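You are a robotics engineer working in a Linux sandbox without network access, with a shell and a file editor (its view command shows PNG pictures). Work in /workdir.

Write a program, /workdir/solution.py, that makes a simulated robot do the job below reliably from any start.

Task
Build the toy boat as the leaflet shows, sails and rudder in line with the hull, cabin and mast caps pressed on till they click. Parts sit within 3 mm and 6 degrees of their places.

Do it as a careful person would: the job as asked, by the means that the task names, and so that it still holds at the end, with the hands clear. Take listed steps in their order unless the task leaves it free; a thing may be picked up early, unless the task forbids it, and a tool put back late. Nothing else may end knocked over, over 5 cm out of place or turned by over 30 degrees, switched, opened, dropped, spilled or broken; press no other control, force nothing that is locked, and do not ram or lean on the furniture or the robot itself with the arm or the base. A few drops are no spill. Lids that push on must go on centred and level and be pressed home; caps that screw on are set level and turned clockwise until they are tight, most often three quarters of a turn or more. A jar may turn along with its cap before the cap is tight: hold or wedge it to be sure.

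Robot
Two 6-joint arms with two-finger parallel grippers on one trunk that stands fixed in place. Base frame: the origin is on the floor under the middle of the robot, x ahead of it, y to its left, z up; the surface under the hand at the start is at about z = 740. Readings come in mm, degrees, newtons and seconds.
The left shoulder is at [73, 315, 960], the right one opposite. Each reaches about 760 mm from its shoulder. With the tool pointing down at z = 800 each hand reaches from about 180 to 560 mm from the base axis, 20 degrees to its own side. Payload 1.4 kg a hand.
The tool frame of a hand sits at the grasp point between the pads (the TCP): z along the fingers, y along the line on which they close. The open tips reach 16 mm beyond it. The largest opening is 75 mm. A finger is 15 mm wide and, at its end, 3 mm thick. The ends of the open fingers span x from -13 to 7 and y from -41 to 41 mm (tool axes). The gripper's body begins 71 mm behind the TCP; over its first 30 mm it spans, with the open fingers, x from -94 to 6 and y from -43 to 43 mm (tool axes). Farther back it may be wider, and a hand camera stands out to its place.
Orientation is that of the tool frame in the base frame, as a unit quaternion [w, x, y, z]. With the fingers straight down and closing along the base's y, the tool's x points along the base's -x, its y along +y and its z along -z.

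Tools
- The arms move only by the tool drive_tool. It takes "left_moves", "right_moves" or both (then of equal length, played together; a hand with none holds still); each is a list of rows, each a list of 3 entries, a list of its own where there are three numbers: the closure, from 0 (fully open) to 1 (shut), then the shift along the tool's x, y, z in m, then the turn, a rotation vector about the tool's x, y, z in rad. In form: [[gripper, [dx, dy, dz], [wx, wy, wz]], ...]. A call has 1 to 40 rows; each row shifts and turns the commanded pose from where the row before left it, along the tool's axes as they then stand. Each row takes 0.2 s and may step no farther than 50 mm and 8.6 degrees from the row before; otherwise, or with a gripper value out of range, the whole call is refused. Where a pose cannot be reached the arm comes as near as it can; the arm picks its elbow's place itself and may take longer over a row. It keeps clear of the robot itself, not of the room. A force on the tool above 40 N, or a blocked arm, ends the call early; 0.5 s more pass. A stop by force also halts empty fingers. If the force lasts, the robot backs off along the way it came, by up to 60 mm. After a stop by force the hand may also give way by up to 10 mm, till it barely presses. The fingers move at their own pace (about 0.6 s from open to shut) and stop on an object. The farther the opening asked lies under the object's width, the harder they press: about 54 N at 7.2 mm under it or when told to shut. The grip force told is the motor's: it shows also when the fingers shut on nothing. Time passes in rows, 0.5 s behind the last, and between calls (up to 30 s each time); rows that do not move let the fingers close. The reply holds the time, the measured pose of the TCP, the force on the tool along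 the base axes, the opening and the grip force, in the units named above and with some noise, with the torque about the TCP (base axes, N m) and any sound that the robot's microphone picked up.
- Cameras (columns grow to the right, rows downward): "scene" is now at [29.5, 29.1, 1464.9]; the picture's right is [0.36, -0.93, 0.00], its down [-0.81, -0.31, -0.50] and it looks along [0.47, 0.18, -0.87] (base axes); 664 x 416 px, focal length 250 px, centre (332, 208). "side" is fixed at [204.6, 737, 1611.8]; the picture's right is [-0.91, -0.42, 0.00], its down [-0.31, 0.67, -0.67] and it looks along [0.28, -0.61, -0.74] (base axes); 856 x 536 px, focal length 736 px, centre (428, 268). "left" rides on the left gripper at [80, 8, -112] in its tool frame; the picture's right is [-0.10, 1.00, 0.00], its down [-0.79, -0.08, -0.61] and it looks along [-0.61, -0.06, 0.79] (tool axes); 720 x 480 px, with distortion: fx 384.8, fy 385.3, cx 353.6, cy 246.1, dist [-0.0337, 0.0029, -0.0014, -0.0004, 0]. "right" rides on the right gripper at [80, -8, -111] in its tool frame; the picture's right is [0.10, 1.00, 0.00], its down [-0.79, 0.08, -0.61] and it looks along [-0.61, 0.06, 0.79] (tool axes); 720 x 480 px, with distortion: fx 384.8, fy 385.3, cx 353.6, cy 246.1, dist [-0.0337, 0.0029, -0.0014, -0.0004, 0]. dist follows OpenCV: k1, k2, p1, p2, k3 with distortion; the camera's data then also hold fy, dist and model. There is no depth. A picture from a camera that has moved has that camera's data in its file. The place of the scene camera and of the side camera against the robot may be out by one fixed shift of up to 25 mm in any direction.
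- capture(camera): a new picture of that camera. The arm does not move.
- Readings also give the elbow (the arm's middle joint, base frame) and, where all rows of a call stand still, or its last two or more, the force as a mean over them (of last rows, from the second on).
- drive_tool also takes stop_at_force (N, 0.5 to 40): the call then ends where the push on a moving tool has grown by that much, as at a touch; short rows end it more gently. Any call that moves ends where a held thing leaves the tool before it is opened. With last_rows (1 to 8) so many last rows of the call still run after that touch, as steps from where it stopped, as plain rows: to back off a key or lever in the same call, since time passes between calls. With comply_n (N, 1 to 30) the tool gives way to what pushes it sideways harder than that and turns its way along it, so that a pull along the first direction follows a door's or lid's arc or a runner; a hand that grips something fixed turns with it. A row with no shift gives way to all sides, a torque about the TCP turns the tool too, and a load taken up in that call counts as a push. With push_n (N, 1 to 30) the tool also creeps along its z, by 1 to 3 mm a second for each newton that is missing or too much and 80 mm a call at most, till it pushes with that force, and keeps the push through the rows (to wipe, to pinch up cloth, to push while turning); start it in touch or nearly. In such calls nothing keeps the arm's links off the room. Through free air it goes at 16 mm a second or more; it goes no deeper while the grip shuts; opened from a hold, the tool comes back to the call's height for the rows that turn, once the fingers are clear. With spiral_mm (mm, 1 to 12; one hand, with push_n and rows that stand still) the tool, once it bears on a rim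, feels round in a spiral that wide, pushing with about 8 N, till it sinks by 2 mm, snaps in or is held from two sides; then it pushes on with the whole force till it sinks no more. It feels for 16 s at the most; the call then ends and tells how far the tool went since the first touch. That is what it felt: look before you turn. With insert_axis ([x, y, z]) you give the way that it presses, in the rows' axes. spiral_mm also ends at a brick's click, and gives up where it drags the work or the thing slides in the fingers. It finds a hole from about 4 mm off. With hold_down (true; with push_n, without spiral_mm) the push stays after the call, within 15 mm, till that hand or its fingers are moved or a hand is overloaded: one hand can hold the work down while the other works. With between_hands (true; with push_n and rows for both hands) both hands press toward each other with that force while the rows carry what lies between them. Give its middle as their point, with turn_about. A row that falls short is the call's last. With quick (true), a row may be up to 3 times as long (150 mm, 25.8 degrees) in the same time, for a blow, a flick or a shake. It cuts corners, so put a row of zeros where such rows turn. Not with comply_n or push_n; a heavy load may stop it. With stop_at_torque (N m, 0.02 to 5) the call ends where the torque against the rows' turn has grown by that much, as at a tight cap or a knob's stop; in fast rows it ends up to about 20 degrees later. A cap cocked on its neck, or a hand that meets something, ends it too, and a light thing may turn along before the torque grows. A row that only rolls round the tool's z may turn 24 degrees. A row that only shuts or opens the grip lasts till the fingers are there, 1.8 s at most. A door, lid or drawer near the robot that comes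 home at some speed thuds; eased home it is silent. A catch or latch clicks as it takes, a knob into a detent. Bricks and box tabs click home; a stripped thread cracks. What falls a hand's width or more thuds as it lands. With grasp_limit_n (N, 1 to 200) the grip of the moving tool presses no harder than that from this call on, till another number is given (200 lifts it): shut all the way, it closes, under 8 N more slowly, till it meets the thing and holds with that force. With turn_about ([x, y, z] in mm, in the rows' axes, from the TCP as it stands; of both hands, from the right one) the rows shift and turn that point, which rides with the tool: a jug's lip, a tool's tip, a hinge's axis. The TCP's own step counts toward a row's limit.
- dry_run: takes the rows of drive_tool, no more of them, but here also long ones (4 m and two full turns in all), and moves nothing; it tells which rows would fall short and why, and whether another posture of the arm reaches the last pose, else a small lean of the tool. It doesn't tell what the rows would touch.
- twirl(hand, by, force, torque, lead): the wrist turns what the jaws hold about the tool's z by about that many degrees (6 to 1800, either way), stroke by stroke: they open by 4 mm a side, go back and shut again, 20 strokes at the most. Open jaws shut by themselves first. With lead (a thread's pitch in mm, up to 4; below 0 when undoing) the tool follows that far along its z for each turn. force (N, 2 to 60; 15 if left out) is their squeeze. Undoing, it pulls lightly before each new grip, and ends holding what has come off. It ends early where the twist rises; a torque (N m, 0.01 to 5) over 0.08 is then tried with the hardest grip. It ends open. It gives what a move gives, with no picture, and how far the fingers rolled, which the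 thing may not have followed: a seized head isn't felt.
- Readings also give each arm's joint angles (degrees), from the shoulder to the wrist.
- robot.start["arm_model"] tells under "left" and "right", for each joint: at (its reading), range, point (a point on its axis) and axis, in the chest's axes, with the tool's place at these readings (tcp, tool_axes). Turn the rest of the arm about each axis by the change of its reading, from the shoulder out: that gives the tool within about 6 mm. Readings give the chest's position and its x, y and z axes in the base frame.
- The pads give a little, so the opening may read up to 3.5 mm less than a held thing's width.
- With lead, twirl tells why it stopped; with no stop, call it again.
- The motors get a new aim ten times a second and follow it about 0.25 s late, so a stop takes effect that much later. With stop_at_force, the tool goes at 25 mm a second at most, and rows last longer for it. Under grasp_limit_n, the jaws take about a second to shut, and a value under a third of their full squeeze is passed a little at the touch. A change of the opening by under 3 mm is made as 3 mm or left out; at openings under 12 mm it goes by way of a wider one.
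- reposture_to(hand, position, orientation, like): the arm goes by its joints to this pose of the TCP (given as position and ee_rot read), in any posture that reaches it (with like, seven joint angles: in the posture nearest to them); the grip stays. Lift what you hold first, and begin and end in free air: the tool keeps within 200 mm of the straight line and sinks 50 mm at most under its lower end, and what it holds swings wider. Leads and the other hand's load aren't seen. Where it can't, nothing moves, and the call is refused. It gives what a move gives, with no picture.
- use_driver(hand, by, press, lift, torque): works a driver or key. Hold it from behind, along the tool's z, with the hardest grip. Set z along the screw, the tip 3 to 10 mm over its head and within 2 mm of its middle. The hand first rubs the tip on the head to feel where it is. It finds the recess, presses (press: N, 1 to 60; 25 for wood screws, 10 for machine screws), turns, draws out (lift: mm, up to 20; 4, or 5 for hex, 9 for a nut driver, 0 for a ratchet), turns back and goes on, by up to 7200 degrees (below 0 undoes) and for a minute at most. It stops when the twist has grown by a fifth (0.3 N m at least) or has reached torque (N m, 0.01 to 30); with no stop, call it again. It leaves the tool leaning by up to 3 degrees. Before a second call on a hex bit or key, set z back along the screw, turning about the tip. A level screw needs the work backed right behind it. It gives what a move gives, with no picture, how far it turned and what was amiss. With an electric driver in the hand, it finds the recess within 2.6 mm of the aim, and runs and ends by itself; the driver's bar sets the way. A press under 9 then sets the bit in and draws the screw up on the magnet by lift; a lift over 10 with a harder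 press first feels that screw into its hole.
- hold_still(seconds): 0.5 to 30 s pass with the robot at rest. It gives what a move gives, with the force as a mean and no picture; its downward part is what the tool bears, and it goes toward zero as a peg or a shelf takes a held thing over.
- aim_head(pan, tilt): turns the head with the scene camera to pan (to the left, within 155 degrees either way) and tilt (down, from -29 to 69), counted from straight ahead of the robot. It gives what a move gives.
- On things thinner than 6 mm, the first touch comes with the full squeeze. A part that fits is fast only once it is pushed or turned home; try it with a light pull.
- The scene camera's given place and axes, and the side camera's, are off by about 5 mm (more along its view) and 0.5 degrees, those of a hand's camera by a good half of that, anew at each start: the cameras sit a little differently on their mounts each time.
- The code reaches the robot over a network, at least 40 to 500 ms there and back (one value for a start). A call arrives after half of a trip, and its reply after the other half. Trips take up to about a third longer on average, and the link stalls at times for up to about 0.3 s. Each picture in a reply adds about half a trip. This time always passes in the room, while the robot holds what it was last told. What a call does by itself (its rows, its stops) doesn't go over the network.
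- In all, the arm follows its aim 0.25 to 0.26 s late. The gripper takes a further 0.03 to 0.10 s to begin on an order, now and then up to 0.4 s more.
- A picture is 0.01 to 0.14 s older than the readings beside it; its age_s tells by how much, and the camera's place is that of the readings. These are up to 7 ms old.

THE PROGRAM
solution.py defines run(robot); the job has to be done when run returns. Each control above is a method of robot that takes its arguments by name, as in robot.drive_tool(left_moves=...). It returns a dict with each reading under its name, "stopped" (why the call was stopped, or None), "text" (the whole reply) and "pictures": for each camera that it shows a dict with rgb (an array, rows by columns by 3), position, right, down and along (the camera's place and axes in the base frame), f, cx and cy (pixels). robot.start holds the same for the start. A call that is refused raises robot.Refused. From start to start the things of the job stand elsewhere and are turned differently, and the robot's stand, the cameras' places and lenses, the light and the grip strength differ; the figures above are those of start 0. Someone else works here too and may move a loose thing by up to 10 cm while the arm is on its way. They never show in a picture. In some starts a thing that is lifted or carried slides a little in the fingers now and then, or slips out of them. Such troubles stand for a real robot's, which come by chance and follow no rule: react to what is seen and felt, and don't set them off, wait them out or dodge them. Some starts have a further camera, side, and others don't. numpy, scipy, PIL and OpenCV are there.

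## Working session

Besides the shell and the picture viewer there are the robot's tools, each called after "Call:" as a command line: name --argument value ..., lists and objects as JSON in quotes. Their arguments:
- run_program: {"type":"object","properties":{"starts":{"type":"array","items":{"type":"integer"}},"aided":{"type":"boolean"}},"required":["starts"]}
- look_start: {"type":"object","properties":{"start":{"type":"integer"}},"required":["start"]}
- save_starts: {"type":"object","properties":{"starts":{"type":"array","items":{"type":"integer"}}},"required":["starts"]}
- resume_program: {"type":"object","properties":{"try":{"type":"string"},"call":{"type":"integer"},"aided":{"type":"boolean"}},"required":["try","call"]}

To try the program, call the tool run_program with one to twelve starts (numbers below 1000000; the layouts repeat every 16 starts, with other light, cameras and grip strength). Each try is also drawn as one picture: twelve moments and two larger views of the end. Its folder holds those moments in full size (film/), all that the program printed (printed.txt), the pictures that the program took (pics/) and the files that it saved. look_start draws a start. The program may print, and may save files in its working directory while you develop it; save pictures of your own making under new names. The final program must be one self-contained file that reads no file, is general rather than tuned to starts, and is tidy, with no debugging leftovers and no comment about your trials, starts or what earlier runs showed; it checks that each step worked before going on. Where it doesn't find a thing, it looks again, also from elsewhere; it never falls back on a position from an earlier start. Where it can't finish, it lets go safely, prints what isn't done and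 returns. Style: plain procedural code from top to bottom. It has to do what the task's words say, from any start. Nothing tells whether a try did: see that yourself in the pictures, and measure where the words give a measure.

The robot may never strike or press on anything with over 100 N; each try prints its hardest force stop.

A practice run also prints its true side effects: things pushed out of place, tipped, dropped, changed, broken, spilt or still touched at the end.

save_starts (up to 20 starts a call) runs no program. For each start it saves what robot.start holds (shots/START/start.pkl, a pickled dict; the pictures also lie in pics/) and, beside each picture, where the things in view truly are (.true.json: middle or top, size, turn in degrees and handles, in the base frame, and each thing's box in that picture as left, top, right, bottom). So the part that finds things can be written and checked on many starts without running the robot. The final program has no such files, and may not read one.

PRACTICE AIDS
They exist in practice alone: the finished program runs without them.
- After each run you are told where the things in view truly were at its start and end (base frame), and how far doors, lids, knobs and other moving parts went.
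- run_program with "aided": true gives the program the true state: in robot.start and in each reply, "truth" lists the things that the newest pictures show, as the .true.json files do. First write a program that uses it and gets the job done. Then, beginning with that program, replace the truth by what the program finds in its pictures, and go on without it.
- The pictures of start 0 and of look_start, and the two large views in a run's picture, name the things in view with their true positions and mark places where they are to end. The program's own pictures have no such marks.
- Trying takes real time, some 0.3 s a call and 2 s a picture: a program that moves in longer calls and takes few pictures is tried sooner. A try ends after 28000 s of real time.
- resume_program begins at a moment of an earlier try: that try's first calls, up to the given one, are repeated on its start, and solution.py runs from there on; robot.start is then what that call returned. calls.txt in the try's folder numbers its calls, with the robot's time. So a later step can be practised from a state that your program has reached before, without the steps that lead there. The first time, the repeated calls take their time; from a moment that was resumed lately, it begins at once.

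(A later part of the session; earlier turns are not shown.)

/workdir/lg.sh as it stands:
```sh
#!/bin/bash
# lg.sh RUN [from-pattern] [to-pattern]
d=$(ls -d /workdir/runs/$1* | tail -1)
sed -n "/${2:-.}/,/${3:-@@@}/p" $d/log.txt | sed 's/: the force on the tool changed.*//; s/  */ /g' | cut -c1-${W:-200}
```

Call:
run_program --starts '[19,21,26]' --aided true

```text
start 19: the program ran to its end; ended at 808 s after 540 calls; force stops 0; side effects: none; picture: runs/022_start19/film.png
truly, at the start (base frame, mm): boat hull middle [440.0, 220.0, 773.0], turned 38.0 degrees; ballast weight middle [493.0, -80.0, 756.0], turned -23.0 degrees; life ring middle [379.0, -58.0, 747.0], turned 117.0 degrees; rudder middle [441.0, 410.0, 769.0], turned 56.0 degrees; mast middle [425.0, 563.0, 827.0], turned -124.0 degrees; white sail middle [454.0, 517.0, 831.0], turned -124.0 degrees; mast middle [391.0, 514.0, 827.0], turned -124.0 degrees; red sail middle [495.0, 489.0, 831.0], turned -124.0 degrees; boat cabin middle [589.0, 9.0, 751.0], turned 115.0 degrees; mast cap middle [421.0, -201.0, 750.0], turned -138.0 degrees; mast cap middle [609.0, -132.0, 750.0], turned -158.0 degrees; rigging block middle [439.0, 500.0, 777.0], turned -124.0 degrees
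truly, at the end (base frame, mm): boat hull middle [305.0, 38.0, 773.0], turned -106.0 degrees; ballast weight middle [300.0, 19.0, 779.0], turned 6.0 degrees; life ring middle [328.0, 118.0, 788.0], turned -168.0 degrees; rudder middle [345.0, 177.0, 771.0], turned -105.0 degrees; mast middle [316.0, 74.0, 855.0], turned 153.0 degrees; white sail middle [329.0, 113.0, 858.0], turned -108.0 degrees; mast middle [286.0, -32.0, 855.0], turned 157.0 degrees; red sail middle [299.0, 8.0, 858.0], turned -107.0 degrees; boat cabin middle [300.0, 19.0, 791.0], turned 74.0 degrees; mast cap middle [317.0, 77.0, 930.0], turned -159.0 degrees; mast cap middle [288.0, -29.0, 930.0], turned -128.0 degrees; rigging block middle [439.0, 501.0, 777.0], turned -123.0 degrees
TROUBLE 274 the left arm has no free way
TROUBLE 492 the mast cap has been moved
DONE 14 540

start 21: the program ran to its end; ended at 1287 s after 1240 calls; force stops 0; side effects: none; picture: runs/022_start21/film.png
truly, at the start (base frame, mm): boat hull middle [500.0, -79.0, 773.0], turned -104.0 degrees; ballast weight middle [525.0, -286.0, 756.0], turned 121.0 degrees; life ring middle [647.0, -373.0, 747.0], turned 67.0 degrees; rudder middle [454.0, 167.0, 769.0], turned 60.0 degrees; mast middle [425.0, 318.0, 827.0], turned -120.0 degrees; white sail middle [458.0, 274.0, 831.0], turned -120.0 degrees; mast middle [396.0, 266.0, 827.0], turned -120.0 degrees; red sail middle [501.0, 250.0, 831.0], turned -120.0 degrees; boat cabin middle [398.0, -352.0, 751.0], turned -164.0 degrees; mast cap middle [580.0, -366.0, 750.0], turned -134.0 degrees; mast cap middle [664.0, 2.0, 750.0], turned -27.0 degrees; rigging block middle [445.0, 256.0, 777.0], turned -120.0 degrees
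truly, at the end (base frame, mm): boat hull middle [307.0, -3.0, 773.0], turned -75.0 degrees; ballast weight middle [313.0, -21.0, 779.0], turned -150.0 degrees; life ring middle [286.0, 77.0, 788.0], turned 157.0 degrees; rudder middle [269.0, 137.0, 771.0], turned -75.0 degrees; mast middle [297.0, 33.0, 855.0], turned 176.0 degrees; white sail middle [287.0, 74.0, 858.0], turned -75.0 degrees; mast middle [327.0, -72.0, 855.0], turned -142.0 degrees; red sail middle [318.0, -32.0, 858.0], turned -76.0 degrees; boat cabin middle [313.0, -22.0, 791.0], turned -74.0 degrees; mast cap middle [295.0, 36.0, 930.0], turned -87.0 degrees; mast cap middle [328.0, -69.0, 930.0], turned -15.0 degrees
TROUBLE 454 the red sail does not go in
TROUBLE 643 the red sail does not go in
TROUBLE 831 the red sail does not go in
DONE 14 1240

start 26: the program ran to its end; ended at 688 s after 503 calls; force stops 0; side effects: none; picture: runs/022_start26/film.png
truly, at the start (base frame, mm): boat hull middle [410.0, 215.0, 773.0], turned 28.0 degrees; ballast weight middle [610.0, 259.0, 756.0], turned 40.0 degrees; life ring middle [608.0, 53.0, 747.0], turned 141.0 degrees; rudder middle [545.0, 463.0, 769.0], turned 119.0 degrees; mast middle [400.0, 517.0, 827.0], turned -61.0 degrees; white sail middle [455.0, 522.0, 831.0], turned -61.0 degrees; mast middle [429.0, 465.0, 827.0], turned -61.0 degrees; red sail middle [499.0, 546.0, 831.0], turned -61.0 degrees; boat cabin middle [647.0, -60.0, 751.0], turned -38.0 degrees; mast cap middle [428.0, 42.0, 750.0], turned -128.0 degrees; mast cap middle [446.0, -27.0, 750.0], turned 62.0 degrees; rigging block middle [464.0, 501.0, 777.0], turned -61.0 degrees
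truly, at the end (base frame, mm): boat hull middle [307.0, 62.0, 773.0], turned -75.0 degrees; ballast weight middle [313.0, 43.0, 779.0], turned -17.0 degrees; life ring middle [285.0, 141.0, 788.0], turned 96.0 degrees; rudder middle [269.0, 202.0, 771.0], turned -75.0 degrees; mast middle [297.0, 98.0, 855.0], turned -120.0 degrees; white sail middle [286.0, 138.0, 858.0], turned -75.0 degrees; mast middle [327.0, -8.0, 855.0], turned -140.0 degrees; red sail middle [317.0, 33.0, 858.0], turned -76.0 degrees; boat cabin middle [313.0, 43.0, 792.0], turned 106.0 degrees; mast cap middle [327.0, -4.0, 930.0], turned -158.0 degrees; mast cap middle [296.0, 101.0, 930.0], turned 105.0 degrees; rigging block middle [464.0, 501.0, 777.0], turned -61.0 degrees
TROUBLE 25 the hull slipped from the fingers
DONE 14 503
```

```bash
cd /workdir && ./lg.sh 022_start21 'state mast' 'state sail' | grep -v 'look v' | grep -v 'says stopped' | grep -v '\] seek' | head -150
```

```text
[230 353] == state mast
[230 353] plan mast left 0.6 [ 0. -20. 0.] -29.9 [ 0. 0. 105.]
[237 363] at grip mast [-0.4 1. 0.3 -0.3 -0.4 -0.4]
[238 364] gripped 8.7 9.7
[240 366] in hand [-0.5 0. -0.6] 19.7 0.2
[244 375] in hand [-0.9 -0. -0.2] 20.0 0.0
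[244 375] off [-1.2 -0.3] 23.3 0.6 0.0 False [0.3 0.2 0.5]
[248 380] off [0.4 0.4] 5.1 0.3 0.0 False [0.3 0.2 0.4]
[251 385] off [0.6 0.4] -5.1 0.4 0.0 False [0.4 0.2 0.4]
[255 392] off [0.1 0.1] -26.1 0.2 0.0 True [0.6 0.2 0.5]
[259 397] seen on mast hull 186.0 0.94
[259 397] result mast [-0. 0.] -0.5 0.4 0.0 False
[259 397] == state mast
[259 397] plan red sail left 2.4 [ 6.8 -27.4 27.4] -74.9 [ 0. 0. 94.]
[267 408] at grip red sail [-0.9 0.3 0.4 -0. -0.2 0.2]
[268 409] gripped 14.6 16.2
[270 413] in hand [-0.2 -0.1 0.6] 26.5 0.5
[274 426] in hand [1.5 0.1 0.8] 29.1 0.4
[274 426] off [-4. -4.5] 29.7 2.5 0.4 False [0.5 0.5 0.5]
[278 433] off [-2. -2.1] 12.2 0.4 0.8 False [0.4 0.4 0.4]
[282 438] off [-0.7 2.1] 19.9 0.4 0.5 True [0.4 0.4 0.4]
[286 444] off [0.8 2.9] 20.0 0.6 0.4 True [0.5 0.4 0.4]
[290 450] off [0.3 2.2] 17.0 0.6 0.2 True [0.4 0.4 0.4]
[294 455] off [0.2 2. ] 17.5 0.5 0.2 True [0.4 0.4 0.4]
[298 461] off [0.7 2.2] 16.9 0.5 0.3 True [0.5 0.4 0.4]
[302 466] off [1.1 1.8] 16.2 0.6 0.2 True [0.4 0.4 0.4]
[306 471] off [-1. 1.5] 16.3 0.4 0.1 True [0.4 0.4 0.4]
[310 476] off [-0.1 2.3] 18.4 0.5 0.2 True [0.4 0.4 0.4]
[314 481] off [-0.5 2.3] 18.3 0.5 0.3 True [0.4 0.4 0.4]
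[318 486] off [0.3 2.4] 20.2 0.6 0.1 True [0.4 0.4 0.4]
[322 490] off [0.1 2.6] 18.2 0.5 0.1 True [0.4 0.4 0.3]
[326 495] off [1.2 3.4] 18.4 0.6 0.2 True [0.4 0.4 0.4]
[330 500] off [0. 3.] 17.1 0.5 0.2 True [0.4 0.4 0.4]
[334 504] off [1.2 3.4] 20.1 0.8 0.3 True [0.5 0.4 0.4]
[338 509] off [-0.1 3.2] 13.9 0.5 0.1 True [0.4 0.4 0.4]
[342 513] off [-0.6 3.1] 18.7 0.5 0.1 True [0.4 0.4 0.4]
[346 518] off [0. 3.2] 19.3 0.5 0.2 True [0.4 0.4 0.4]
[350 529] off [0.4 3.4] 19.1 0.5 0.3 True [0.4 0.4 0.4]
[354 533] off [0.2 2.8] 17.6 0.4 0.1 True [0.4 0.4 0.4]
[358 538] off [0.3 2.8] 17.5 0.4 0.1 True [0.4 0.4 0.4]
[362 543] off [-0.7 2.4] 17.3 0.4 0.2 True [0.4 0.4 0.4]
[366 547] off [0.4 2.9] 20.0 0.6 0.3 True [0.4 0.4 0.4]
[370 551] off [1.9 3. ] 20.3 0.8 0.1 True [0.5 0.4 0.4]
[374 556] off [-0.2 2.2] 14.5 0.3 0.1 True [0.4 0.4 0.4]
[378 560] off [0.1 2.4] 17.9 0.4 0.1 True [0.4 0.4 0.4]
[382 565] off [0.7 2.6] 17.4 0.4 0.3 True [0.4 0.4 0.3]
[386 569] off [0.7 3. ] 18.9 0.4 0.1 True [0.4 0.4 0.4]
[390 573] off [-0.3 2.7] 15.8 0.3 0.1 True [0.4 0.4 0.4]
[394 578] off [-0.1 2.9] 21.6 0.3 0.1 True [0.4 0.4 0.4]
[398 583] off [-0.2 2.8] 12.1 0.2 0.1 False [0.4 0.4 0.4]
[402 588] off [0.4 1.1] 18.0 0.2 0.0 True [0.4 0.4 0.4]
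[406 592] off [1.1 1.3] 18.5 0.4 0.0 True [0.5 0.4 0.4]
[410 596] off [0.8 0.6] 19.1 0.3 0.0 True [0.4 0.5 0.4]
[414 601] off [1.3 0.7] 17.8 0.6 0.1 True [0.4 0.4 0.4]
[418 605] off [ 0.2 -0.1] 14.1 0.1 0.1 True [0.4 0.4 0.4]
[422 609] off [0.5 0. ] 20.4 0.1 -0.0 True [0.4 0.5 0.4]
[426 613] off [0.4 0.3] 18.9 0.1 0.1 True [0.4 0.4 0.4]
[430 617] off [0.5 1.2] 18.6 0.2 0.2 True [0.4 0.5 0.4]
[434 621] off [0.2 0.9] 19.9 0.2 -0.0 True [0.4 0.5 0.4]
[438 625] off [0.6 1. ] 19.2 0.2 -0.1 True [0.4 0.5 0.4]
[442 629] off [0.6 1. ] 19.1 0.2 -0.1 True [0.4 0.5 0.4]
[446 633] off [0.7 1. ] 17.3 0.1 0.1 True [0.4 0.4 0.4]
[450 638] off [0.5 1.1] 11.8 0.1 -0.1 False [0.4 0.4 0.4]
[454 642] TROUBLE the red sail does not go in
[454 642] == state trouble
[455 643] plan red sail left 0.9 [ 6.3 -28.2 24.4] -74.8 [ 0. 0. 94.]
[456 644] in hand [ 2.8 0.4 -2.7] 28.7 0.0
[459 652] says right hand out of reach, approached as far as the arm can: row 20 (row 20: the arm would meet the robot's body; short by 5.0 mm and 2.0 degrees)
[459 652] travel right 2 [ 27. -58.3 139. 51.3 76.5 -7.1] [-3.1 2. -1.4 0.9 0.3 0.6] None
[460 653] says right hand out of reach, approached as far as the arm can: row 2 (row 2: the arm would meet the robot's body; short by 5.0 mm and 2.0 degrees)
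[460 653] travel right 2 [ 27. -58.3 139. 51.3 76.5 -7.1] [-2.9 2. -1.5 1. 0.3 0.5] None
[461 654] says right hand out of reach, approached as far as the arm can: row 2 (row 2: the arm would meet the robot's body; short by 5.0 mm and 2.0 degrees)
[461 654] travel right 2 [ 27. -58.3 139. 51.3 76.5 -7.1] [-2.9 2. -1.5 1. 0.3 0.5] None
[463 656] in hand [ 2.9 0.4 -2.2] 28.6 0.0
[463 656] off [1.4 0.5] 30.6 0.6 -0.3 False [0.5 0.6 0.5]
[467 660] off [-3.2 -2.1] 9.3 0.9 0.0 False [0.5 0.5 0.4]
[471 664] off [-0.2 -1.4] 17.3 0.4 0.0 True [0.5 0.6 0.4]
[475 668] off [ 0.8 -1. ] 13.5 0.1 0.1 False [0.4 0.4 0.4]
[479 672] off [ 0.1 -1.3] 3.7 0.1 0.2 False [0.4 0.4 0.4]
[483 677] off [ 0.9 -1.1] 6.7 0.2 0.4 True [0.4 0.5 0.4]
[487 681] off [ 0. -0.8] 16.4 0.2 0.1 True [0.4 0.5 0.4]
[491 685] off [0.8 0. ] 22.8 0.1 0.2 True [0.5 0.5 0.4]
[495 689] off [-0.5 0.2] 14.5 0.4 0.3 True [0.4 0.5 0.4]
[499 693] off [0.3 0.6] 20.7 0.0 0.3 True [0.4 0.5 0.4]
[503 697] off [-0.3 0.5] 18.5 0.1 0.3 True [0.4 0.5 0.4]
[507 702] off [-0.4 0.5] 17.0 0.1 0.3 True [0.4 0.5 0.4]
[511 706] off [1.6 1.3] 20.7 0.4 0.2 True [0.4 0.5 0.4]
[515 710] off [-0.4 0.7] 15.8 0.2 0.2 True [0.4 0.5 0.4]
[519 714] off [-0.3 0.8] 18.6 0.2 0.1 True [0.4 0.5 0.4]
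[523 718] off [-0.5 0.7] 19.1 0.2 0.2 True [0.4 0.5 0.4]
[527 722] off [0.5 1. ] 18.0 0.2 0.2 True [0.4 0.4 0.4]
[531 727] off [-0.1 0.8] 20.6 0.2 0.2 True [0.5 0.5 0.4]
[535 731] off [0.5 0.9] 15.9 0.2 0.1 True [0.4 0.5 0.4]
[539 736] off [0.3 0.7] 18.8 0.2 0.2 True [0.4 0.5 0.4]
[543 740] off [0.6 0.8] 18.1 0.2 0.4 True [0.4 0.5 0.4]
[547 744] off [1.8 1.3] 20.6 0.3 0.2 True [0.4 0.5 0.4]
[551 748] off [0.3 0.7] 14.6 0.1 0.2 True [0.4 0.4 0.4]
[555 752] off [-0.1 0.7] 18.3 0.1 0.3 True [0.4 0.5 0.4]
[559 757] off [-0.3 0.7] 19.0 0.1 0.3 True [0.4 0.5 0.4]
[563 761] off [0.9 1.2] 18.2 0.2 0.2 True [0.5 0.5 0.4]
[567 765] off [0.5 1.1] 18.2 0.1 0.2 True [0.4 0.4 0.4]
[571 768] off [0.6 1.2] 17.6 0.1 0.2 True [0.4 0.4 0.4]
[575 772] off [1.2 1.2] 22.6 0.3 0.2 True [0.5 0.5 0.4]
[579 776] off [-0.4 0.6] 15.5 0.2 0.2 True [0.4 0.5 0.4]
[583 779] off [1.3 1.1] 21.7 0.2 0.2 True [0.5 0.5 0.4]
[587 783] off [0.7 0.9] 18.2 0.2 0.3 True [0.4 0.5 0.4]
[591 787] off [0.2 0.9] 12.4 0.1 0.2 False [0.4 0.4 0.4]
[595 790] off [1. 1.2] 12.5 0.2 0.2 True [0.4 0.4 0.4]
[599 794] off [1.6 1. ] 19.4 0.3 0.0 True [0.4 0.5 0.4]
[603 799] off [1.1 0.6] 9.4 0.1 0.0 False [0.4 0.4 0.4]
[607 802] off [-0.3 0.1] 10.0 0.1 0.0 True [0.4 0.4 0.4]
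[611 806] off [-0. 0.3] 19.1 0.1 0.0 True [0.4 0.5 0.4]
[615 810] off [0.8 0.6] 18.8 0.2 0.1 True [0.4 0.4 0.4]
[619 814] off [-0.3 0.2] 16.5 0.1 0.1 True [0.4 0.5 0.4]
[623 818] off [-0.1 0.4] 18.7 0.0 0.2 True [0.4 0.5 0.4]
[627 823] off [-0.5 0.2] 16.7 0.1 0.2 True [0.4 0.5 0.4]
[631 827] off [-0.4 0.4] 18.5 0.1 0.2 True [0.4 0.5 0.4]
[635 831] off [-0.2 0.8] 19.0 0.0 0.3 True [0.4 0.5 0.4]
[639 835] off [-0. 1.5] 19.8 0.2 0.1 True [0.4 0.4 0.4]
[643 839] TROUBLE the red sail does not go in
[643 839] == state trouble
[644 840] plan red sail left 0.9 [ 5.9 -28. 23.3] -74.6 [ 0. 0. 94.]
[645 841] in hand [ 3.5 0.4 -3.7] 28.4 0.0
[647 849] says right hand out of reach, approached as far as the arm can: row 20 (row 20: the arm would meet the robot's body; short by 7.0 mm and 2.0 degrees)
[647 849] travel right 2 [ 27.2 -58.1 139.3 50.9 76.5 -7. ] [-4.2 2.4 -1.7 1.3 0.1 0.4] None
[648 850] says right hand out of reach, approached as far as the arm can: row 2 (row 2: the arm would meet the robot's body; short by 7.0 mm and 2.0 degrees)
[648 850] travel right 2 [ 27.2 -58.1 139.3 50.9 76.5 -7. ] [-3.5 2.3 -1.5 1.2 0.1 0.2] None
[649 851] says right hand out of reach, approached as far as the arm can: row 2 (row 2: the arm would meet the robot's body; short by 6.0 mm and 2.0 degrees)
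[649 851] travel right 2 [ 27.2 -58.1 139.3 50.9 76.5 -7. ] [-3.5 2.3 -1.5 1.2 0.2 0.2] None
[651 853] in hand [ 3.4 0.5 -3.4] 28.4 0.0
[651 853] off [2.1 2.7] 29.0 0.8 0.1 False [0.5 0.6 0.4]
[655 857] off [-3.4 0.2] 10.4 0.9 -0.0 False [0.5 0.4 0.4]
[659 861] off [1.3 0.9] 22.6 0.4 -0.2 True [0.5 0.5 0.4]
[663 865] off [ 0.4 -1.7] 9.7 0.4 -0.2 False [0.4 0.5 0.4]
[667 869] off [ 1.3 -1. ] 3.4 0.1 -0.2 False [0.5 0.5 0.4]
[671 874] off [ 0.1 -1.5] 10.1 0.2 0.0 True [0.4 0.5 0.4]
[675 878] off [ 0.5 -0.7] 17.9 0.1 0.1 True [0.4 0.5 0.4]
[679 882] off [-0.7 -0.9] 17.6 0.2 0.1 True [0.4 0.5 0.4]
[683 886] off [-0.5 -0.8] 19.7 0.0 0.1 True [0.4 0.5 0.4]
[687 890] off [-0.4 -0.7] 19.6 0.1 0.1 True [0.4 0.5 0.4]
[691 894] off [-0.2 -0.6] 21.7 0.1 0.2 True [0.4 0.5 0.4]
[695 898] off [-0.9 -0.8] 15.9 0.2 0.3 True [0.4 0.5 0.4]
[699 903] off [-1.1 -0.7] 17.4 0.3 0.3 True [0.4 0.5 0.4]
[703 907] off [-0.1 -0.1] 20.2 0.0 0.3 True [0.5 0.5 0.4]
[707 911] off [-0.1 -0.1] 16.0 0.2 0.3 True [0.4 0.5 0.4]
[711 915] off [-0.9 -0.4] 18.9 0.1 0.3 True [0.4 0.5 0.4]
[715 919] off [-0.3 -0.1] 19.8 0.1 0.3 True [0.4 0.5 0.4]
[719 924] off [-0.2 -0. ] 11.2 0.1 0.3 False [0.4 0.4 0.4]
[723 928] off [-0.2 -0.1] 10.0 0.1 0.3 True [0.4 0.5 0.4]
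[727 932] off [0.4 0.3] 22.4 0.1 0.3 True [0.5 0.5 0.4]
```

```bash
cd /workdir && for r in 022_start19 022_start21 022_start26; do echo $r; grep -h '== state\|TROUBLE\|result\|review' runs/$r/log.txt | cut -c1-120; tail -14 runs/$r/log.txt | cut -c1-200; done
```

```text
022_start19
[17 54] == state survey
[36 82] == state moor
[70 128] result ballast [-0.5 -0.1] -0.5 0.1 0.0 False
[70 128] == state ballast
[135 215] result cabin [-0.4 -0.1] 0.2 0.5 0.1 True
[135 215] == state cabin
[177 286] result rudder [0.2 0.3] 0.6 1.2 11.7 False
[191 302] result rudder [-0.3  0.2] 0.3 0.3 0.4 False
[191 302] == state rudder
[228 359] result life ring [-0.8  0.2] 0.0 0.1 0.0 False
[228 359] == state ring
[273 436] result mast [0.1 0.1] -0.2 0.3 0.0 False
[273 436] == state mast
[274 441] TROUBLE the left arm has no free way
[274 441] == state trouble
[308 500] result mast [-0.3  0.1] -0.3 0.2 0.0 False
[308 500] == state mast
[365 592] result red sail [-0.8  1. ] 0.1 2.2 -60.5 False
[379 614] result red sail [-0.8  0.9] 0.5 1.7 -0.4 False
[379 614] == state sail
[430 690] result white sail [-0.8  0. ] 0.7 2.2 -45.5 False
[444 712] result white sail [-1.   0.7] 0.3 2.2 -1.2 False
[444 712] == state sail
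[489 775] result mast cap [-4.4  0.4] -0.4 1.8 0.0 True
[489 775] == state cap
[492 779] TROUBLE the mast cap has been moved
[492 779] == state trouble
[534 836] result mast cap [-4.3  0.9] -0.4 1.8 0.0 True
[534 836] == state cap
[538 843] review ballast (0, 0.0) 0.0
[538 843] review cabin (np.float64(92.5), np.float64(0.9203980099502488)) 0.2
[538 843] review rudder (np.float64(81.0), np.float64(0.9)) 1.6
[538 843] review life ring (np.float64(51.0), np.float64(0.9444444444444444)) 0.0
[538 843] review mast (np.float64(1.0), np.float64(1.0)) 0.0
[538 843] review mast (np.float64(1.0), np.float64(1.0)) 0.0
[538 843] review red sail (np.float64(199.0), np.float64(0.8577586206896551)) -0.6
[538 843] review white sail (np.float64(192.0), np.float64(0.96)) -1.7
[538 843] review mast cap (np.float64(49.0), np.float64(0.9607843137254902)) 0.0
[538 843] review mast cap (np.float64(47.0), np.float64(1.0)) 0.0
[538 843] == state review
[540 847] == state park
[540 847]    hull True [308.8  40.2 739.9] -105.7 0.1 [2.8 2.7 0.2 0.1 0.1 0.4]
[540 847]    rigging block True [438.1 504.6 740. ] -123.1 0.0 [2.9 4.2 0.2 0.1 0.1 0.4]
[540 847]    ballast True [303.5  21.5 761.5] 59.2 0.2 [2.8 2.8 0.5 0.9 1.1 0.4]
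[540 847]    cabin True [303.5  21.1 780.1] 74.5 0.2 [2.8 2.7 0.2 0.1 0.1 0.4]
[540 847]    life ring True [331.3 119.8 779.9] 59.4 0.4 [2.7 2.8 0.2 0.4 0.4 0.4]
[540 847]    mast cap True [292.5 -26.9 919.7] 44.2 2.5 [2.8 2.7 0.3 0.4 0.5 0.4]
[540 847]    mast cap True [320.1  78.2 919.9] 43.8 1.9 [2.7 2.8 0.4 0.4 0.5 0.4]
[540 847]    mast True [289.  -32.  779.2] -45.7 2.5 [2.8 2.8 0.3 0.2 0.2 0.4]
[540 847]    mast True [318.4  74.  779.4] -30.8 1.9 [2.8 2.8 0.3 0.2 0.2 0.4]
[540 847]    red sail True [289.9 -31.5 807. ] -106.3 2.9 [2.8 2.8 0.3 0.2 0.2 0.4]
[540 847]    white sail True [318.7  74.  806.4] -107.4 2.6 [2.8 2.8 0.3 0.2 0.2 0.6]
[540 847]    rudder True [346.1 172.4 780.6] -104.1 3.1 [2.8 2.9 0.3 0.2 0.2 0.8]
[540 847]    left [-0.8  2.3  0.4  0.1 -0.5  0.2] [-0.4  0.6  0.2 -1.1 -0.6  1.5] [-1.  -2.2  5.2  0.4  0.5  0.1] [1.5 1.8 1.1 0.2 0.2 0.3]
[540 847]    right [ 5.1 -2.6 -0.1 -0.3 -0.9  0.3] [ 0.7  0.6  0.1 -0.8  1.4  2.8] [ 1.8 -0.1  0.4  0.1  0.1  0.1] [1.5 2.  1.4 0.2 0.2 0.2]
022_start21
[18 53] == state survey
[36 75] == state moor
[69 115] result ballast [-0.4  0.4] -0.0 0.3 0.0 False
[69 115] == state ballast
[112 172] result cabin [-0.3 -0. ] 0.1 0.7 0.3 True
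[112 172] == state cabin
[145 220] result rudder [ 0. -0.] 0.2 0.6 -24.0 False
[159 244] result rudder [-0.  -0.1] 0.3 0.1 -0.5 False
[159 244] == state rudder
[197 300] result life ring [-0.2  0.1] -0.1 0.6 0.0 False
[197 300] == state ring
[230 353] result mast [0.5 0. ] -1.0 0.4 0.0 False
[230 353] == state mast
[259 397] result mast [-0.  0.] -0.5 0.4 0.0 False
[259 397] == state mast
[454 642] TROUBLE the red sail does not go in
[454 642] == state trouble
[643 839] TROUBLE the red sail does not go in
[643 839] == state trouble
[831 1042] TROUBLE the red sail does not go in
[831 1042] == state trouble
[1010 1242] result red sail [-0.6  0.6] 0.9 2.8 -0.3 False
[1010 1242] == state sail
[1121 1395] result white sail [-0.   0.2] 0.5 2.5 0.4 False
[1121 1395] == state sail
[1180 1484] result mast cap [-5.7  0.7] 0.3 2.3 0.0 True
[1180 1484] == state cap
[1233 1568] result mast cap [-3.7 -2.4] 0.6 1.8 0.0 True
[1233 1568] == state cap
[1238 1579] review ballast (0, 0.0) 0.0
[1238 1579] review cabin (np.float64(119.5), np.float64(0.9053030303030303)) 0.1
[1238 1579] review rudder (np.float64(84.0), np.float64(0.8484848484848485)) -0.7
[1238 1579] review life ring (np.float64(57.0), np.float64(0.8507462686567164)) 0.0
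[1238 1579] review mast (np.float64(3.0), np.float64(1.0)) 0.0
[1238 1579] review mast (np.float64(4.0), np.float64(0.6666666666666666)) 0.0
[1238 1579] review red sail (np.float64(259.0), np.float64(0.9418181818181818)) -1.1
[1238 1579] review white sail (np.float64(210.0), np.float64(0.8366533864541833)) 0.1
[1238 1579] review mast cap (np.float64(51.0), np.float64(0.9622641509433962)) 0.0
[1238 1579] review mast cap (np.float64(55.0), np.float64(0.9821428571428571)) 0.0
[1238 1579] == state review
[1240 1585] == state park
[1240 1585]    hull True [309.7  -0.5 740.1] -74.4 0.0 [2.7 2.7 0.2 0.1 0.1 0.4]
[1240 1585]    rigging block True [447.9 259.9 740. ] -119.1 0.0 [2.8 3.4 0.2 0.1 0.1 0.5]
[1240 1585]    ballast True [315.3 -19.4 762.1] 90.8 0.3 [2.8 2.8 0.5 1.  1.1 0.4]
[1240 1585]    cabin True [314.9 -19.9 780.7] 105.6 0.7 [2.7 2.7 0.2 0.1 0.1 0.4]
[1240 1585]    life ring True [288.   78.2 779.9] 90.9 1.0 [2.7 2.8 0.2 0.2 0.2 0.4]
[1240 1585]    mast cap True [330.6 -66.2 920.5] 45.5 3.0 [2.8 2.7 0.3 0.4 0.4 0.4]
[1240 1585]    mast cap True [297.8  37.7 920.8] 45.2 2.2 [2.8 2.7 0.4 0.4 0.5 0.4]
[1240 1585]    mast True [330.6 -72.9 779.7] -59.3 2.8 [2.7 2.8 0.3 0.3 0.2 0.4]
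[1240 1585]    mast True [299.9  32.7 779.5] -29.5 2.2 [2.7 2.8 0.3 0.3 0.2 0.4]
[1240 1585]    red sail True [330.1 -71.9 806.9] -75.5 3.3 [2.7 2.8 0.3 0.2 0.2 0.5]
[1240 1585]    white sail True [300.2  32.5 807. ] -74.3 3.2 [2.7 2.7 0.3 0.2 0.3 0.4]
[1240 1585]    rudder True [273.  131.2 780.8] -75.1 3.1 [2.7 2.8 0.3 0.2 0.1 0.7]
[1240 1585]    left [-8.8  1.4  5.4  0.4 -0.8  0.1] [-0.2  1.   0.5 -3.4  0.7  1.9] [-0.4 -1.8 -1.2  0.3 -0.  -0.1] [1.5 1.6 1.2 0.2 0.2 0.2]
[1240 1585]    right [-1.1  3.9  0.2 -0.2 -0.8 -0.1] [-0.3  1.  -0.5 -0.5 -0.6 -4.6] [-1.4 -0.5  2.3 -0.4  0.1  0.3] [1.6 1.7 1.1 0.2 0.2 0.2]
022_start26
[17 53] == state survey
[25 62] TROUBLE the hull slipped from the fingers
[25 62] == state trouble
[44 91] == state moor
[88 143] result ballast [0.1 0. ] -0.1 0.1 0.0 False
[88 143] == state ballast
[138 211] result cabin [0.2 0.1] 1.3 0.3 0.2 True
[138 211] == state cabin
[179 279] result rudder [-0.4  0.4] 0.1 0.5 -12.0 False
[193 298] result rudder [-0.1 -0. ] 0.3 0.1 -1.1 False
[193 298] == state rudder
[230 353] result life ring [-0.3 -0.3] 0.1 0.6 0.0 False
[230 353] == state ring
[268 412] result mast [-0.1  0.2] -0.4 0.4 0.0 False
[268 412] == state mast
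[302 470] result mast [-0.1  0.4] -0.8 0.2 0.0 False
[302 470] == state mast
[354 550] result red sail [-0.6  0.2] 0.3 2.4 0.4 False
[354 550] == state sail
[400 616] result white sail [-0.4  0.1] -0.1 2.5 1.5 False
[400 616] == state sail
[443 672] result mast cap [-4.2 -0.9] -0.4 1.8 0.0 True
[443 672] == state cap
[497 745] result mast cap [-4.7 -0.6] -0.4 2.1 0.0 True
[497 745] == state cap
[501 749] review ballast (0, 0.0) 0.0
[501 749] review cabin (np.float64(115.0), np.float64(0.9465020576131687)) 0.0
[501 749] review rudder (np.float64(26.0), np.float64(1.0)) 0.7
[501 749] review life ring (np.float64(39.0), np.float64(0.9512195121951219)) 0.0
[501 749] review mast (np.float64(1.0), np.float64(1.0)) 0.0
[501 749] review mast (np.float64(2.0), np.float64(1.0)) 0.0
[501 749] review red sail (np.float64(253.0), np.float64(0.8694158075601375)) -1.0
[501 749] review white sail (np.float64(207.0), np.float64(0.8625)) -1.4
[501 749] review mast cap (np.float64(59.0), np.float64(0.9672131147540983)) 0.0
[501 749] review mast cap (np.float64(54.0), np.float64(0.9)) 0.0
[501 749] == state review
[503 754] == state park
[503 754]    hull True [312.7  61.1 740. ] -74.8 0.2 [2.7 2.7 0.2 0.1 0.1 0.4]
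[503 754]    rigging block True [468.5 503.4 740. ] -61.0 0.1 [3.7 3.3 0.2 0.1 0.1 0.5]
[503 754]    ballast True [318.1  41.8 761.9] -59.9 0.2 [2.8 2.7 0.3 1.  1.  0.4]
[503 754]    cabin True [318.1  41.9 781.5] -74.7 0.4 [2.7 2.7 0.2 0.1 0.1 0.4]
[503 754]    life ring True [290.7 140.4 779.8] -74.7 0.6 [2.7 2.7 0.2 0.4 0.4 0.4]
[503 754]    mast cap True [333.   -5.5 920.4] 44.9 2.4 [2.8 2.7 0.3 0.4 0.4 0.4]
[503 754]    mast cap True [301.9  99.8 920. ] -29.9 2.3 [2.7 2.7 0.3 0.4 0.4 0.4]
[503 754]    mast True [332.5 -11.3 779.5] -44.8 2.4 [2.7 2.8 0.3 0.2 0.2 0.4]
[503 754]    mast True [304.   94.7 779.2] -29.6 2.3 [2.7 2.7 0.3 0.2 0.2 0.4]
[503 754]    red sail True [332.9 -10.7 806.9] -75.8 3.0 [2.7 2.7 0.3 0.2 0.2 0.4]
[503 754]    white sail True [303.6  94.9 806.1] -76.2 2.9 [2.7 2.7 0.3 0.2 0.2 0.4]
[503 754]    rudder True [276.9 193.4 780.4] -74.0 2.1 [2.7 2.8 0.3 0.2 0.3 1.1]
[503 754]    left [-9.6  0.8  2.1 -0.1 -0.4  0.1] [-0.2  0.5 -0.  -3.4 -0.8 -1.3] [ 2.8 -1.2 -0.   0.   0.  -0.3] [1.5 1.6 1.1 0.2 0.2 0.2]
[503 754]    right [ 2.9 -2.9  2.8 -0.4 -0.7 -0.2] [-0.4  0.7  0.3 -0.9 -1.9 -0.9] [ 0.8 -1.9  3.5 -0.   0.  -0.1] [1.7 1.9 1.8 0.3 0.3 0.3]
```

```bash
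cd /workdir && sed -n '/^\[274 /,/^\[300 /p' runs/022_start21/log.txt | cut -c1-330; sed -n '275,300p' runs/022_start21/calls.txt | cut -c1-250
```

```text
[274 426] look v082 red_sail 153/0.75 mast 12/0.71 || red_sail 157/0.85 hull 78/0.84 cabin 50/0.98 life_ring 28/0.78 mast 101/1.00 mast 76/0.96 rudder 37/0.95
[274 426] in hand [1.5 0.1 0.8] 29.1 0.4
[274 426] off [-4.  -4.5] 29.7 2.5 0.4 False [0.5 0.5 0.5]
[278 433] look v083 red_sail 151/0.75 mast 15/1.00 || red_sail 152/0.88 hull 79/0.86 cabin 51/0.99 life_ring 31/0.86 mast 99/1.00 mast 76/0.94 rudder 37/0.97
[278 433] off [-2.  -2.1] 12.2 0.4 0.8 False [0.4 0.4 0.4]
[280 436]   says stopped in row 3 (left hand): the force on the tool changed by as much as was asked; the commanded pose now lies on the row's line, as far along as the tool got
[282 438] look v084 red_sail 159/0.77 mast 20/0.74 || red_sail 158/0.88 hull 80/0.86 cabin 51/0.99 life_ring 31/0.86 mast 101/1.00 mast 77/0.95 rudder 36/0.95
[282 438] off [-0.7  2.1] 19.9 0.4 0.5 True [0.4 0.4 0.4]
[284 442]   says stopped in row 5 (left hand): the force on the tool changed by as much as was asked; the commanded pose now lies on the row's line, as far along as the tool got
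[286 444] look v085 red_sail 160/0.78 mast 20/0.74 || red_sail 150/0.83 hull 80/0.85 cabin 51/0.99 life_ring 29/0.81 mast 100/0.99 mast 76/0.94 rudder 35/0.92
[286 444] off [0.8 2.9] 20.0 0.6 0.4 True [0.5 0.4 0.4]
[288 448]   says stopped in row 4 (left hand): the force on the tool changed by as much as was asked; the commanded pose now lies on the row's line, as far along as the tool got
[290 450] look v086 red_sail 158/0.77 mast 24/0.89 || red_sail 160/0.90 hull 82/0.86 cabin 52/0.99 life_ring 30/0.83 mast 99/0.99 mast 79/0.98 rudder 36/0.95
[290 450] off [0.3 2.2] 17.0 0.6 0.2 True [0.4 0.4 0.4]
[292 453]   says stopped in row 5 (left hand): the force on the tool changed by as much as was asked; the commanded pose now lies on the row's line, as far along as the tool got
[294 455] look v087 red_sail 162/0.78 mast 21/0.78 || red_sail 159/0.90 hull 79/0.83 cabin 52/0.99 life_ring 30/0.83 mast 100/0.99 mast 78/0.96 rudder 36/0.95
[294 455] off [0.2 2. ] 17.5 0.5 0.2 True [0.4 0.4 0.4]
[296 459]   says stopped in row 5 (left hand): the force on the tool changed by as much as was asked; the commanded pose now lies on the row's line, as far along as the tool got
[298 461] look v088 red_sail 159/0.76 mast 23/0.85 || red_sail 163/0.91 hull 80/0.86 cabin 52/0.99 life_ring 34/0.94 mast 100/0.99 mast 79/0.98 rudder 36/0.95
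[298 461] off [0.7 2.2] 16.9 0.5 0.3 True [0.5 0.4 0.4]
[300 464]   says stopped in row 5 (left hand): the force on the tool changed by as much as was asked; the commanded pose now lies on the row's line, as far along as the tool got
275 402.9 s drive_tool
276 404.6 s drive_tool
277 404.7 s capture
278 404.8 s capture
279 406.2 s drive_tool
280 407.4 s drive_tool
281 407.5 s capture
282 407.6 s capture
283 409.2 s drive_tool
284 410.8 s drive_tool
285 410.9 s capture
286 411.0 s capture
287 412.6 s drive_tool
288 413.9 s drive_tool
289 413.9 s capture
290 414.0 s capture
291 415.6 s drive_tool
292 417.3 s drive_tool
293 417.3 s capture
294 417.4 s capture
295 419.2 s drive_tool
296 420.7 s drive_tool
297 420.8 s capture
298 420.9 s capture
299 422.5 s drive_tool
300 424.1 s drive_tool
```

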